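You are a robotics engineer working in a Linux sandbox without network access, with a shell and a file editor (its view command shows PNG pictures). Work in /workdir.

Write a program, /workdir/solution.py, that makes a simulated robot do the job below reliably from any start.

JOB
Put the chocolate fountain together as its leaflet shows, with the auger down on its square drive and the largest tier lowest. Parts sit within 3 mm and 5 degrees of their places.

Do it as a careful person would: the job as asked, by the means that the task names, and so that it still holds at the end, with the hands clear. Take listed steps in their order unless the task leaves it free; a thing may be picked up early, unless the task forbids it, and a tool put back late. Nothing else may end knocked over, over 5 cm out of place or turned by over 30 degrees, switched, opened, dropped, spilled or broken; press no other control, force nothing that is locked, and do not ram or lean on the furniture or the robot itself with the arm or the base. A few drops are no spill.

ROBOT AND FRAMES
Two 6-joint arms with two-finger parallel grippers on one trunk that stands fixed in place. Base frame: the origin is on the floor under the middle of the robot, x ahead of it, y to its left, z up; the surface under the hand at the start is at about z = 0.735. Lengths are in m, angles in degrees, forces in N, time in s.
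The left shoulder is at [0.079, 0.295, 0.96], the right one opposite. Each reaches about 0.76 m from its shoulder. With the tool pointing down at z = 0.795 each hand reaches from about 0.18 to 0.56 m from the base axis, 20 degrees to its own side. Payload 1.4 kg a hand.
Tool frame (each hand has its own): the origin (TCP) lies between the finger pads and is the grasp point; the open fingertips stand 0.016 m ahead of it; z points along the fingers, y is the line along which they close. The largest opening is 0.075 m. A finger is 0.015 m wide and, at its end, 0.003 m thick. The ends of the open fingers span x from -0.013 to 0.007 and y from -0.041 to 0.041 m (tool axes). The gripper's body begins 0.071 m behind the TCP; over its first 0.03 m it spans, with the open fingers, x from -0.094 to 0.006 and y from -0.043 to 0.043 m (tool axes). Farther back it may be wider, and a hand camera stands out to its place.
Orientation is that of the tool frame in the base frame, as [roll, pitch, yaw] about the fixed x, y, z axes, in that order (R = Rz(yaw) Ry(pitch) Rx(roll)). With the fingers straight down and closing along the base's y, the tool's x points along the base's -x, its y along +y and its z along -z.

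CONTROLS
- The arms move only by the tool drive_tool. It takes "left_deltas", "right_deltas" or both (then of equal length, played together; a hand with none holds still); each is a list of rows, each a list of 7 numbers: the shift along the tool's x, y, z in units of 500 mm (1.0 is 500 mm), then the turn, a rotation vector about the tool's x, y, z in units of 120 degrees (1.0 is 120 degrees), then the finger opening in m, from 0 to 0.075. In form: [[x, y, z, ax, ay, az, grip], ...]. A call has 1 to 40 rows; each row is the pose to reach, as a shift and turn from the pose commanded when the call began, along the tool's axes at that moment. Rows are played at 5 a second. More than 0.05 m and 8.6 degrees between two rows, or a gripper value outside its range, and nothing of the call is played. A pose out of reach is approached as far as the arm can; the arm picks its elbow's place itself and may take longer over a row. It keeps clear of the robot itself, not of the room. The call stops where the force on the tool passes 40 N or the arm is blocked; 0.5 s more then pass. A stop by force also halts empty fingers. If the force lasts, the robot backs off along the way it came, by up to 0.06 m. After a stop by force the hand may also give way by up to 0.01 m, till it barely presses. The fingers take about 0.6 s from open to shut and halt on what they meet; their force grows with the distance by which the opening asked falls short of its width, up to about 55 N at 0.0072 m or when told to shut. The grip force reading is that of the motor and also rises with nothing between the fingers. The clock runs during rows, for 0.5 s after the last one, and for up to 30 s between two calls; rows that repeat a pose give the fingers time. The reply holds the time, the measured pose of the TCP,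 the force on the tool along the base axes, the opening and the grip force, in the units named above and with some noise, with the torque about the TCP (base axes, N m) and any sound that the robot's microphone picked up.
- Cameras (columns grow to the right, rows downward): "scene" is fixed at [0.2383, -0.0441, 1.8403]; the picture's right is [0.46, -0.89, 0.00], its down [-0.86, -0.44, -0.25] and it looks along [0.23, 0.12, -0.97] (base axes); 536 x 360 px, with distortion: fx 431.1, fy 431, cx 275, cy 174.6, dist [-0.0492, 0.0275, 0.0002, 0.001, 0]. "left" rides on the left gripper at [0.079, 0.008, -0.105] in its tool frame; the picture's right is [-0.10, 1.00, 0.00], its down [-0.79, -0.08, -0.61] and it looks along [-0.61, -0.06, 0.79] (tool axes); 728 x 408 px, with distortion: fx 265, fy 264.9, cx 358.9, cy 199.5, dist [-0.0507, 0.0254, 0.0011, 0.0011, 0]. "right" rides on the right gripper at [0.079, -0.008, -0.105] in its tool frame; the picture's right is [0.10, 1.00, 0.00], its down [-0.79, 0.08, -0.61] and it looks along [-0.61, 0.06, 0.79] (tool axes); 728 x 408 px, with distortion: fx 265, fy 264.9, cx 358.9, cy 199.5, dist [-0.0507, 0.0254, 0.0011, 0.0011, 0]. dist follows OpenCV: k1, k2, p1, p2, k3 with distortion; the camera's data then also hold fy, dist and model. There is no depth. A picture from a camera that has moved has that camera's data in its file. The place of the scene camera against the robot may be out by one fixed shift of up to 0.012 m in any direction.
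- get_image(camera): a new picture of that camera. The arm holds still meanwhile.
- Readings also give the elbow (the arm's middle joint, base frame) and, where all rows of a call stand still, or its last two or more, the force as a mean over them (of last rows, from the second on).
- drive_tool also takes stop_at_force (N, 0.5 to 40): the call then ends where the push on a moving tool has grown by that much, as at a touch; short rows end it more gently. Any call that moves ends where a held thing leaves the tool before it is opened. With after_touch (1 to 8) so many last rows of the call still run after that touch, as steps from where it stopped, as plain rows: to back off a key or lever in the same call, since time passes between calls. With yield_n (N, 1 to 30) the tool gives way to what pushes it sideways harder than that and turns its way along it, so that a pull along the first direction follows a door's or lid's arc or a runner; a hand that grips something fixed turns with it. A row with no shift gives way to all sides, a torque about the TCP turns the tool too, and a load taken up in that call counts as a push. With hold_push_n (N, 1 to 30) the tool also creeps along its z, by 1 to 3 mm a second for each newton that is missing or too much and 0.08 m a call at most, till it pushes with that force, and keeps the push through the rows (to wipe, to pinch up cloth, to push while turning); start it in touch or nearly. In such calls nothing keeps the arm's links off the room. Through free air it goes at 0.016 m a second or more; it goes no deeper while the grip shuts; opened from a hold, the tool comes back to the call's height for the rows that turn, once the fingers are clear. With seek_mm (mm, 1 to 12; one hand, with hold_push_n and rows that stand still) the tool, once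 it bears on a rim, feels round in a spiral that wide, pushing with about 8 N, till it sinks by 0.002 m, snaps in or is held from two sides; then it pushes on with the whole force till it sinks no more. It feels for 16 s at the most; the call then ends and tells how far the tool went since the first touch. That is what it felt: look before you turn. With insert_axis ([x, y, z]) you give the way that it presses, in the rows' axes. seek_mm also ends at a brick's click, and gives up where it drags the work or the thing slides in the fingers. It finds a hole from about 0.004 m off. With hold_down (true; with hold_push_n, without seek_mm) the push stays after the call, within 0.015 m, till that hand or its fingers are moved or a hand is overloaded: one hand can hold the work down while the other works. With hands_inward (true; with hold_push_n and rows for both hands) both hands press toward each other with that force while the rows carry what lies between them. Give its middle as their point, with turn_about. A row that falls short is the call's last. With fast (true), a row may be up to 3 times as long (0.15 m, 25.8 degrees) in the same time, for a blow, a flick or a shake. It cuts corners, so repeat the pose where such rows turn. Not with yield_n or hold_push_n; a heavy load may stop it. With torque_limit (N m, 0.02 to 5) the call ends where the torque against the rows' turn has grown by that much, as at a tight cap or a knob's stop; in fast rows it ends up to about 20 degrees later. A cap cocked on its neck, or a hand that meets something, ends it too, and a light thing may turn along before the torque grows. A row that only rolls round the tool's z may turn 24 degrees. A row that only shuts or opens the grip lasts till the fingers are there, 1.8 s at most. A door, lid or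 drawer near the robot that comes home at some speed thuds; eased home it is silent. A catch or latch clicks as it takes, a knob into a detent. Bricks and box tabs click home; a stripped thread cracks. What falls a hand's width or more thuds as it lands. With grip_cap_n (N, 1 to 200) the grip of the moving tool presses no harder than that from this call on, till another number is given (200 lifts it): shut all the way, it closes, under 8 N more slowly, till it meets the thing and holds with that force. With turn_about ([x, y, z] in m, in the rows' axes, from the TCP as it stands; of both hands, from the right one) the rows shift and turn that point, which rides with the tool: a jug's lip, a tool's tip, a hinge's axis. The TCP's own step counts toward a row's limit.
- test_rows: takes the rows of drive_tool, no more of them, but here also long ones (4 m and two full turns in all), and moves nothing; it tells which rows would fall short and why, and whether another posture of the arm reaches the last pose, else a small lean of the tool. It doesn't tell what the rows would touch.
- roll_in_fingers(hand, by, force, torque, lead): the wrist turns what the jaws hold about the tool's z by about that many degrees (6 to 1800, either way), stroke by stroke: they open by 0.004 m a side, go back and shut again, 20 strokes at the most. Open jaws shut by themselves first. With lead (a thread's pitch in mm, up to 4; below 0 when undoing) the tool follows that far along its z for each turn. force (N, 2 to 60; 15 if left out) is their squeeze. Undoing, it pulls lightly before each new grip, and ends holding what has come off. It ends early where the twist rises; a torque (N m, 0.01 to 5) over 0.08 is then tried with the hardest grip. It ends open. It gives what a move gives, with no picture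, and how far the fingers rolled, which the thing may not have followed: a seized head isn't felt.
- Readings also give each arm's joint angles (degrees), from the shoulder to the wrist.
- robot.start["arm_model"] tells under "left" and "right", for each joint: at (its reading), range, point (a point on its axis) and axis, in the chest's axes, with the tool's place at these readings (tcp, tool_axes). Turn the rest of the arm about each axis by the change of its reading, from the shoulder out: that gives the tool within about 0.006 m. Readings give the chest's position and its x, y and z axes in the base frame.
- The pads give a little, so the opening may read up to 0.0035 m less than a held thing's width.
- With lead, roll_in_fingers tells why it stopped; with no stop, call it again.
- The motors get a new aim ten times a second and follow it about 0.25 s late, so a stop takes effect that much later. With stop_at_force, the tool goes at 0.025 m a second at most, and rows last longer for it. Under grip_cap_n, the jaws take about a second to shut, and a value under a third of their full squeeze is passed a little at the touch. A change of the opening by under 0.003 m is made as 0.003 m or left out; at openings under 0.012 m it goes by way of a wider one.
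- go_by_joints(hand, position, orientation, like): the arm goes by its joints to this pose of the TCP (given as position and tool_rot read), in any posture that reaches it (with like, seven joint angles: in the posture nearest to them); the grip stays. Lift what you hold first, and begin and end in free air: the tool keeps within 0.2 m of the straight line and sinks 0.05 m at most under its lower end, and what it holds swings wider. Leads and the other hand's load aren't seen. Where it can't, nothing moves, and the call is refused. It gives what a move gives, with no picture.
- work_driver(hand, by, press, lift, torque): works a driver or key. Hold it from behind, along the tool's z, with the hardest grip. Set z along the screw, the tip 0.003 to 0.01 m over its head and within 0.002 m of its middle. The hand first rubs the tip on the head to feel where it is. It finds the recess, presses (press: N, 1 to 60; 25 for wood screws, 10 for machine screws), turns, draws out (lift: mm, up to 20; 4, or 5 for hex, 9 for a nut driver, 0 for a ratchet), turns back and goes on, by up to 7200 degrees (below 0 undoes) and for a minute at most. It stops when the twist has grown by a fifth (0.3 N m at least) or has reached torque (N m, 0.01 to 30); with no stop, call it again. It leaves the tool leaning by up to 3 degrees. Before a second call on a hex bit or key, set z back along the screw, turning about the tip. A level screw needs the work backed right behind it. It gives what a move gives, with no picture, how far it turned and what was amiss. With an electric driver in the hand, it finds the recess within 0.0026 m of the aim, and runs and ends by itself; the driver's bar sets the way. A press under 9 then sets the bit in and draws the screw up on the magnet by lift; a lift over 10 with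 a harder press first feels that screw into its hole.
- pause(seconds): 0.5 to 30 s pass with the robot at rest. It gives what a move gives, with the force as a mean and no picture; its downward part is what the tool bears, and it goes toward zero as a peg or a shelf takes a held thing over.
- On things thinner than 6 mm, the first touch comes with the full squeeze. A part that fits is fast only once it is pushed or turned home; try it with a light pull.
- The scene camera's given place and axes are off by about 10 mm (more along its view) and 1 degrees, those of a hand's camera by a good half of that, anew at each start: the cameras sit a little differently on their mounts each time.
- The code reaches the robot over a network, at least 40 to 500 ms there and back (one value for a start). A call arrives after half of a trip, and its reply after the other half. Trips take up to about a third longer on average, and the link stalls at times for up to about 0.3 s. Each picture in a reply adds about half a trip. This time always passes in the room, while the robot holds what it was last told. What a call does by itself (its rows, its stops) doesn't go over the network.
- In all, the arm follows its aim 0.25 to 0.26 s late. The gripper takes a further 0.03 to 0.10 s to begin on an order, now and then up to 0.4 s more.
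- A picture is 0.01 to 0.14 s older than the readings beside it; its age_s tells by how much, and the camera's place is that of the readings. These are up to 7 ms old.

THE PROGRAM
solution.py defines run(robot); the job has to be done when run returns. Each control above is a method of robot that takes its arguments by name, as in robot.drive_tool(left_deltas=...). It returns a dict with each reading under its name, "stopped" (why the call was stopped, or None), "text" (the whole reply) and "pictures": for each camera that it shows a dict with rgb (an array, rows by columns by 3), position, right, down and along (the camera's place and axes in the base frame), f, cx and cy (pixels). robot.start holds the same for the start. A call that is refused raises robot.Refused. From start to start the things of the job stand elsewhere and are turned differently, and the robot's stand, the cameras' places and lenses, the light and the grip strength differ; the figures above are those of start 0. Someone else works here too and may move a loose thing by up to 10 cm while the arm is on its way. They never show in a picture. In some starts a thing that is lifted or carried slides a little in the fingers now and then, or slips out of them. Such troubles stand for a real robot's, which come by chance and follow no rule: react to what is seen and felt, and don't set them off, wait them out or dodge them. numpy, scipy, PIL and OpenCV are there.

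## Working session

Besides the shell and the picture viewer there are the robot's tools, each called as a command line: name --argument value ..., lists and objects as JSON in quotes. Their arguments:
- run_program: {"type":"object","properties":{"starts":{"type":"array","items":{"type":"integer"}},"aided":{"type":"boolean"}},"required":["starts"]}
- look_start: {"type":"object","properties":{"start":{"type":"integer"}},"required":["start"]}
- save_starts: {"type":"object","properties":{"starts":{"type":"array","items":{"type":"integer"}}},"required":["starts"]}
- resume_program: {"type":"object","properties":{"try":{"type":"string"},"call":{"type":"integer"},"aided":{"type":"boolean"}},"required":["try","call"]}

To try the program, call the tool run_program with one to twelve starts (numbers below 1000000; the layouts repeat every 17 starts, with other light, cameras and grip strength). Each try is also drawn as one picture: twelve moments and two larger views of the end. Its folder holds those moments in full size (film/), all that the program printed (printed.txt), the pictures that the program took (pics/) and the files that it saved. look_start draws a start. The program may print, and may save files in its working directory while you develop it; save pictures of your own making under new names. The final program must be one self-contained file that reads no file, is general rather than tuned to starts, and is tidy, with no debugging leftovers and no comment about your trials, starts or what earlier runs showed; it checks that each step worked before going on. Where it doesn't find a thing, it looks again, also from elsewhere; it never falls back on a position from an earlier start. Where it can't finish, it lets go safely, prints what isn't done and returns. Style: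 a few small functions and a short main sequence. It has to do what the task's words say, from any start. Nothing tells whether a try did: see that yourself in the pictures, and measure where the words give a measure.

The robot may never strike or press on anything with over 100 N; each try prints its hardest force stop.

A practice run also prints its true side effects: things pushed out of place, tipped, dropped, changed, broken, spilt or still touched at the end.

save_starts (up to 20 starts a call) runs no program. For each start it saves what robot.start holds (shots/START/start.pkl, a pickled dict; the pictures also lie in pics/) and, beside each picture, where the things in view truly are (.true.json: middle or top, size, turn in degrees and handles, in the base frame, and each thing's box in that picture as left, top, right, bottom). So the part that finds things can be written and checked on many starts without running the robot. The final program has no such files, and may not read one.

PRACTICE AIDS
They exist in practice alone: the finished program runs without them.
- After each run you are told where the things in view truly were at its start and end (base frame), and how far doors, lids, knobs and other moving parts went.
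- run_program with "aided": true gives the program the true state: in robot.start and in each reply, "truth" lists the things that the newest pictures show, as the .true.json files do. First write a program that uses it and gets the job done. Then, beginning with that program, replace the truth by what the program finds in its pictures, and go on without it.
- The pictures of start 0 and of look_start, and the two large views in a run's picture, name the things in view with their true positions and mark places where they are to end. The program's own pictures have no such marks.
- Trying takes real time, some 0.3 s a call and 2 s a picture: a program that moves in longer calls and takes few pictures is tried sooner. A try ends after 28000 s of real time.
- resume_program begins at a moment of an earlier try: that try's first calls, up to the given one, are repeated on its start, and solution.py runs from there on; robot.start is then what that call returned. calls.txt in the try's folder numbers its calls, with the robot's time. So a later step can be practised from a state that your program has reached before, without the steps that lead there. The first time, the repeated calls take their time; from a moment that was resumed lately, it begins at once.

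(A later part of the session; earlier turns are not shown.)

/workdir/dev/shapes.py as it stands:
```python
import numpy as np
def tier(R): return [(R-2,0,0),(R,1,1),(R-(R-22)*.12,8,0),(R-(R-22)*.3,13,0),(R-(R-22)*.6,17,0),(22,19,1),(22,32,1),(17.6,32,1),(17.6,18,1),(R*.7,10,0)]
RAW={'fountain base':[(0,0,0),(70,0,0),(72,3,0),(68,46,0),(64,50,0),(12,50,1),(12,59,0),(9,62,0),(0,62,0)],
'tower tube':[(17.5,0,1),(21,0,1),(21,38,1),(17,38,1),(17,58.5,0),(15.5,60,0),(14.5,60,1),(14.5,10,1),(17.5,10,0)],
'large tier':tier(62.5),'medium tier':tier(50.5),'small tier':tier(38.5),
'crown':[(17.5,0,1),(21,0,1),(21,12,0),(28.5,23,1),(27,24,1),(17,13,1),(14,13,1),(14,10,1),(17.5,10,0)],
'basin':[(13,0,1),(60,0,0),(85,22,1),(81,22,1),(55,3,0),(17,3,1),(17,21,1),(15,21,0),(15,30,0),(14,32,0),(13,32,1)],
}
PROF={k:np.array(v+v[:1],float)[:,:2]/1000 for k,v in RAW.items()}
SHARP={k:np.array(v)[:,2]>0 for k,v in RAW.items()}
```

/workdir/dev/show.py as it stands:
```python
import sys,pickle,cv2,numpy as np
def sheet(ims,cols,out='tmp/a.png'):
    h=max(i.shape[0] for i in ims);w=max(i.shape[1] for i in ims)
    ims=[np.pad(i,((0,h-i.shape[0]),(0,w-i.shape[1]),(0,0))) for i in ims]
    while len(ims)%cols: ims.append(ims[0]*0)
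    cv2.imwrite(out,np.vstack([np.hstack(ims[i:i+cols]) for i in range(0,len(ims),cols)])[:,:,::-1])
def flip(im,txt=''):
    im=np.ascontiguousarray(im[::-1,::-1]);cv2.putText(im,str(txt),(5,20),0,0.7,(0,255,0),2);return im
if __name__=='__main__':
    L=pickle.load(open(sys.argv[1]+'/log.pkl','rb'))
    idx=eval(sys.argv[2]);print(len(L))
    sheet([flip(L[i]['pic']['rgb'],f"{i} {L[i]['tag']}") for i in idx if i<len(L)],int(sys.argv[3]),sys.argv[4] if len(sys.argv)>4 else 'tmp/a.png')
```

View /workdir/tmp/a.png

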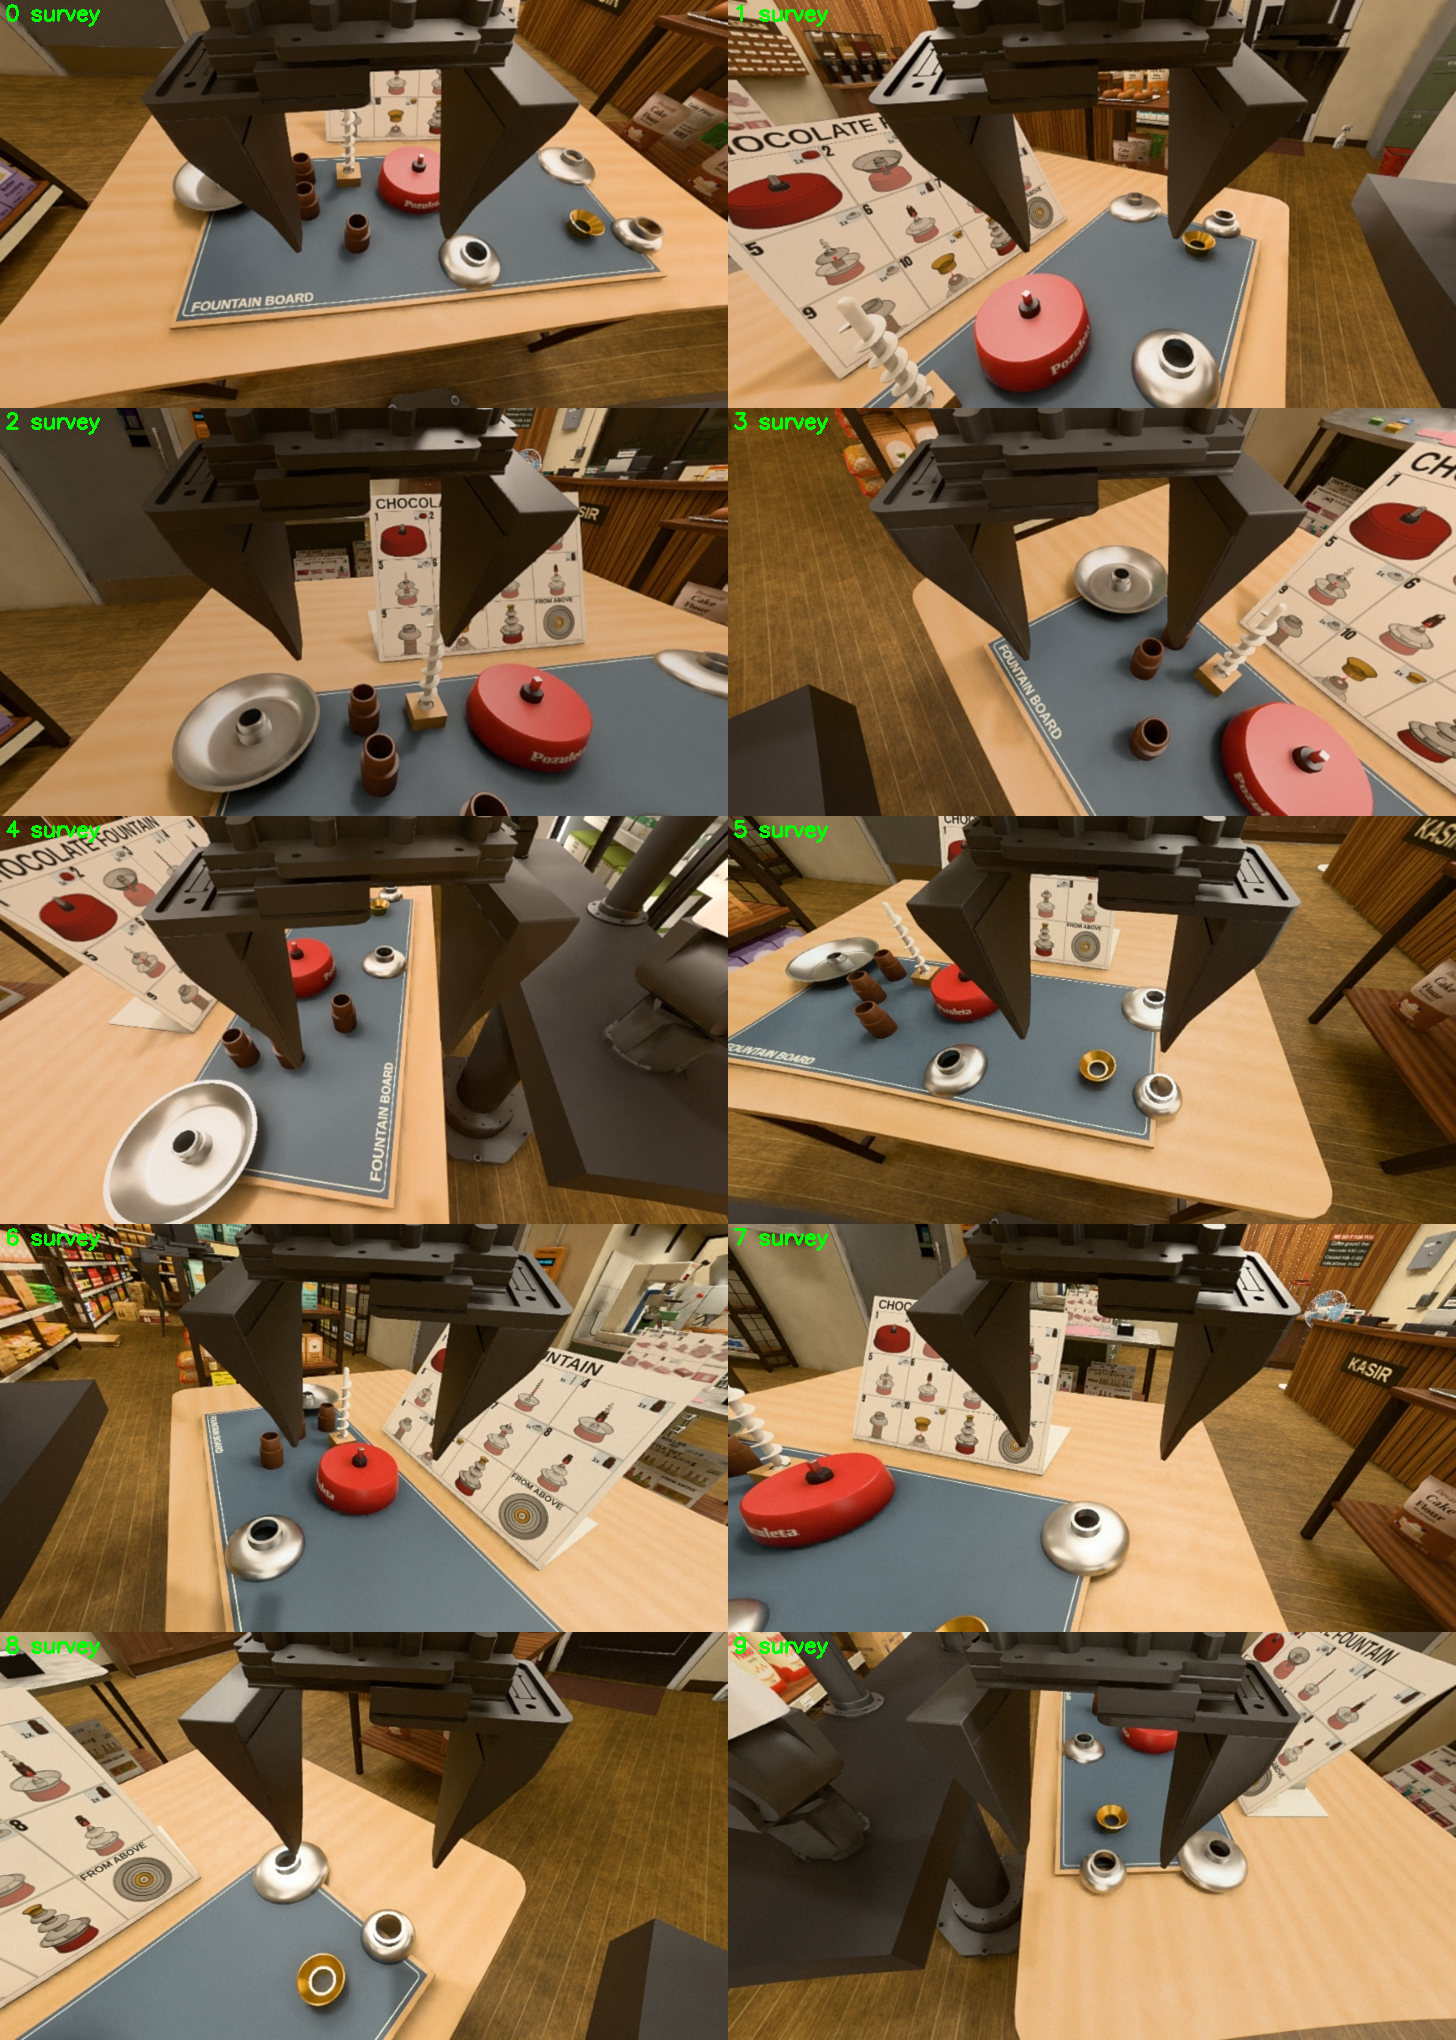

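View /workdir/start0/pics/000_scene.png

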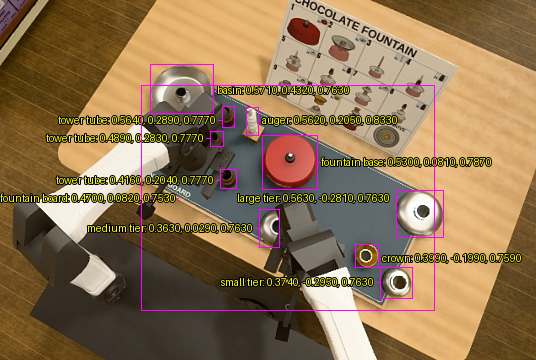

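```bash
cd /workdir; cat dev/ba2.py | head -20; grep -n "sag\|grav\|def " dev/ba3.py | head; python3 - <<'E'
import pickle
L=pickle.load(open('runs/008_start3/log.pkl','rb'))
e=L[0];print({k:(v if k!='rgb' else v.shape) for k,v in e['pic'].items()});print({k:v for k,v in e['read'].items() if k!='text'});print(e['truth'][:3])
E
```

```text
import sys;sys.path.insert(0,'dev')
from ba import *
import shapes
V,objs=pickle.load(open('tmp/V.pkl','rb'));obj0=[o[1].copy() for o in objs]
par=dict(bR=72,bz=3,bR0=70,bR1=66,bz1=46,bR2=63,bH=50,kr=12,kz=59,kr2=9,kH=62,tR=21,tS=38,tr=17,tc=58.5,tr2=15.5,ti=14.5,tH=60,
 cR=22,ci=17.6,cz=19,czi=18,cH=32,L=62.5,M=50.5,S=38.5,d0=1,d1=8,d2=13,d3=17,wR=21,wz=12,wR1=28.5,wz1=23,wR2=27,wz2=24,wR3=17,wz3=13,wi=14,wz4=10,
 aR0=62,aR=85,az=23,aR2=81,az2=23,aR3=55,af=3,hR=18,hz=21,hr=15.5,hc=30,hr2=14,hH=32,hi=13)
def build(p):
    g=type('o',(),p)
    def tier(R): return [(R-2,0),(R,g.d0),(R-(R-22)*.12,g.d1),(R-(R-22)*.3,g.d2),(R-(R-22)*.6,g.d3),(g.cR,g.cz),(g.cR,g.cH),(g.ci,g.cH),(g.ci,g.czi),(R*.7,8)]
    D={'fountain base':[(0,0),(g.bR0,0),(g.bR,g.bz),(g.bR1,g.bz1),(g.bR2,g.bH),(g.kr,g.bH),(g.kr,g.kz),(g.kr2,g.kH),(0,g.kH)],
    'tower tube':[(17.5,0),(g.tR,0),(g.tR,g.tS),(g.tr,g.tS),(g.tr,g.tc),(g.tr2,g.tH),(g.ti,g.tH),(g.ti,10),(17.5,10)],
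    'large tier':tier(g.L),'medium tier':tier(g.M),'small tier':tier(g.S),
    'crown':[(17.5,0),(g.wR,0),(g.wR,g.wz),(g.wR1,g.wz1),(g.wR2,g.wz2),(g.wR3,g.wz3),(g.wi,g.wz3),(g.wi,g.wz4),(17.5,g.wz4)],
    'basin':[(g.hi,0),(g.aR0,0),(g.aR,g.az),(g.aR2,g.az2),(g.aR3,g.af),(g.hR,g.af),(g.hR,g.hz),(g.hr,g.hz),(g.hr,g.hc),(g.hr2,g.hH),(g.hi,g.hH)]}
    return {k:np.array(v+v[:1],float)/1000 for k,v in D.items()}
names=list(par);p0=dict(par);nP=len(names);nO=len(objs)*2;N=nP+nO+6*len(V)
for reach in(6,6,5,4,4,3,3,3,2,2,2,1.5,1.5,1.5):
    PROF.update(build(par));dP=[build({**par,k:par[k]+1}) for k in names]
    H=np.zeros((N,N));b=np.zeros(N);res=[]
9:def matpts(m):
13:def matsearch(v,uv,n,reach):
{'position': array([0.1926, 0.2282, 1.1232]), 'right': array([0.0958, 0.9954, 0.0045]), 'down': array([ 0.7924, -0.079 ,  0.6048]), 'along': array([ 0.6024, -0.0544, -0.7964]), 'f': 265.0, 'cx': 358.9, 'cy': 199.5, 'fy': 264.9, 'dist': array([-0.0507,  0.0254,  0.0011,  0.0011,  0.    ]), 'model': 'radial', 'age_s': 0.026, 'rgb': (408, 728, 3)}
{'stopped': None, 'clock': 7.3, 'left_position': [0.2702, 0.2207, 1.0178], 'left_tool_rot': [179.8, -0.5, -179.9], 'left_wrist_force': [0.3, 0.0, 0.0], 'left_mean force': [-0.05, 0.43, -0.99], 'left_wrist_torque': [0.01, 0.0, -0.02], 'left_finger_gap': 0.075, 'left_finger_force': 0.1, 'left_joint angles': [17.3, -0.4, 0.0, 96.5, 84.4, 90.1, 17.4], 'left_elbow': [0.0771, 0.295, 1.2239], 'right_position': [0.299, -0.3, 0.999], 'right_tool_rot': [-179.7, 0.4, 179.7], 'right_wrist_force': [-0.2, 0.0, -0.5], 'right_mean force': [-0.82, 0.41, -0.51], 'right_wrist_torque': [-0.02, -0.02, 0.02], 'right_finger_gap': 0.075, 'right_finger_force': 0.1, 'right_joint angles': [0.2, 2.1, 0.0, 98.1, 79.4, 90.3, 0.4], 'right_elbow': [0.0898, -0.3001, 1.2241],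 "left joints allow a turn about the tool's z of": [140.0, -100.0], 'chest position': [-0.0, -0.0001, 0.9602], 'chest axes': [[1.0, 0.0, 0.0], [0.0, 1.0, 0.0], [0.0, 0.0, 1.0]]}
[{'name': 'fountain base', 'centre': [0.385, 0.025, 0.787], 'size': [0.144, 0.144, 0.08], 'yaw': -90.0, 'tilt': 0, 'foot_top_z': [0.747, 0.827]}, {'name': 'tower tube', 'centre': [0.428, 0.211, 0.777], 'size': [0.042, 0.042, 0.06], 'yaw': -169.0, 'tilt': 0, 'foot_top_z': [0.747, 0.807]}, {'name': 'basin', 'centre': [0.435, 0.369, 0.763], 'size': [0.17, 0.17, 0.032], 'yaw': 135.0, 'tilt': 0, 'foot_top_z': [0.747, 0.779]}]
```

```bash
cd /workdir; python3 - <<'E'
import pickle,sys,cv2
sys.path.insert(0,'dev')
from show import *
ims=[]
for s,i in ((3,3),(10,4),(16,0),(11,3),(13,9),(5,5),(4,5),(8,0)):
    L=pickle.load(open(f'runs/008_start{s}/log.pkl','rb'))
    ims.append(flip(L[i]['pic']['rgb'],f'{s}:{i}'))
sheet(ims,2)
E
```

```text
(no output)
```

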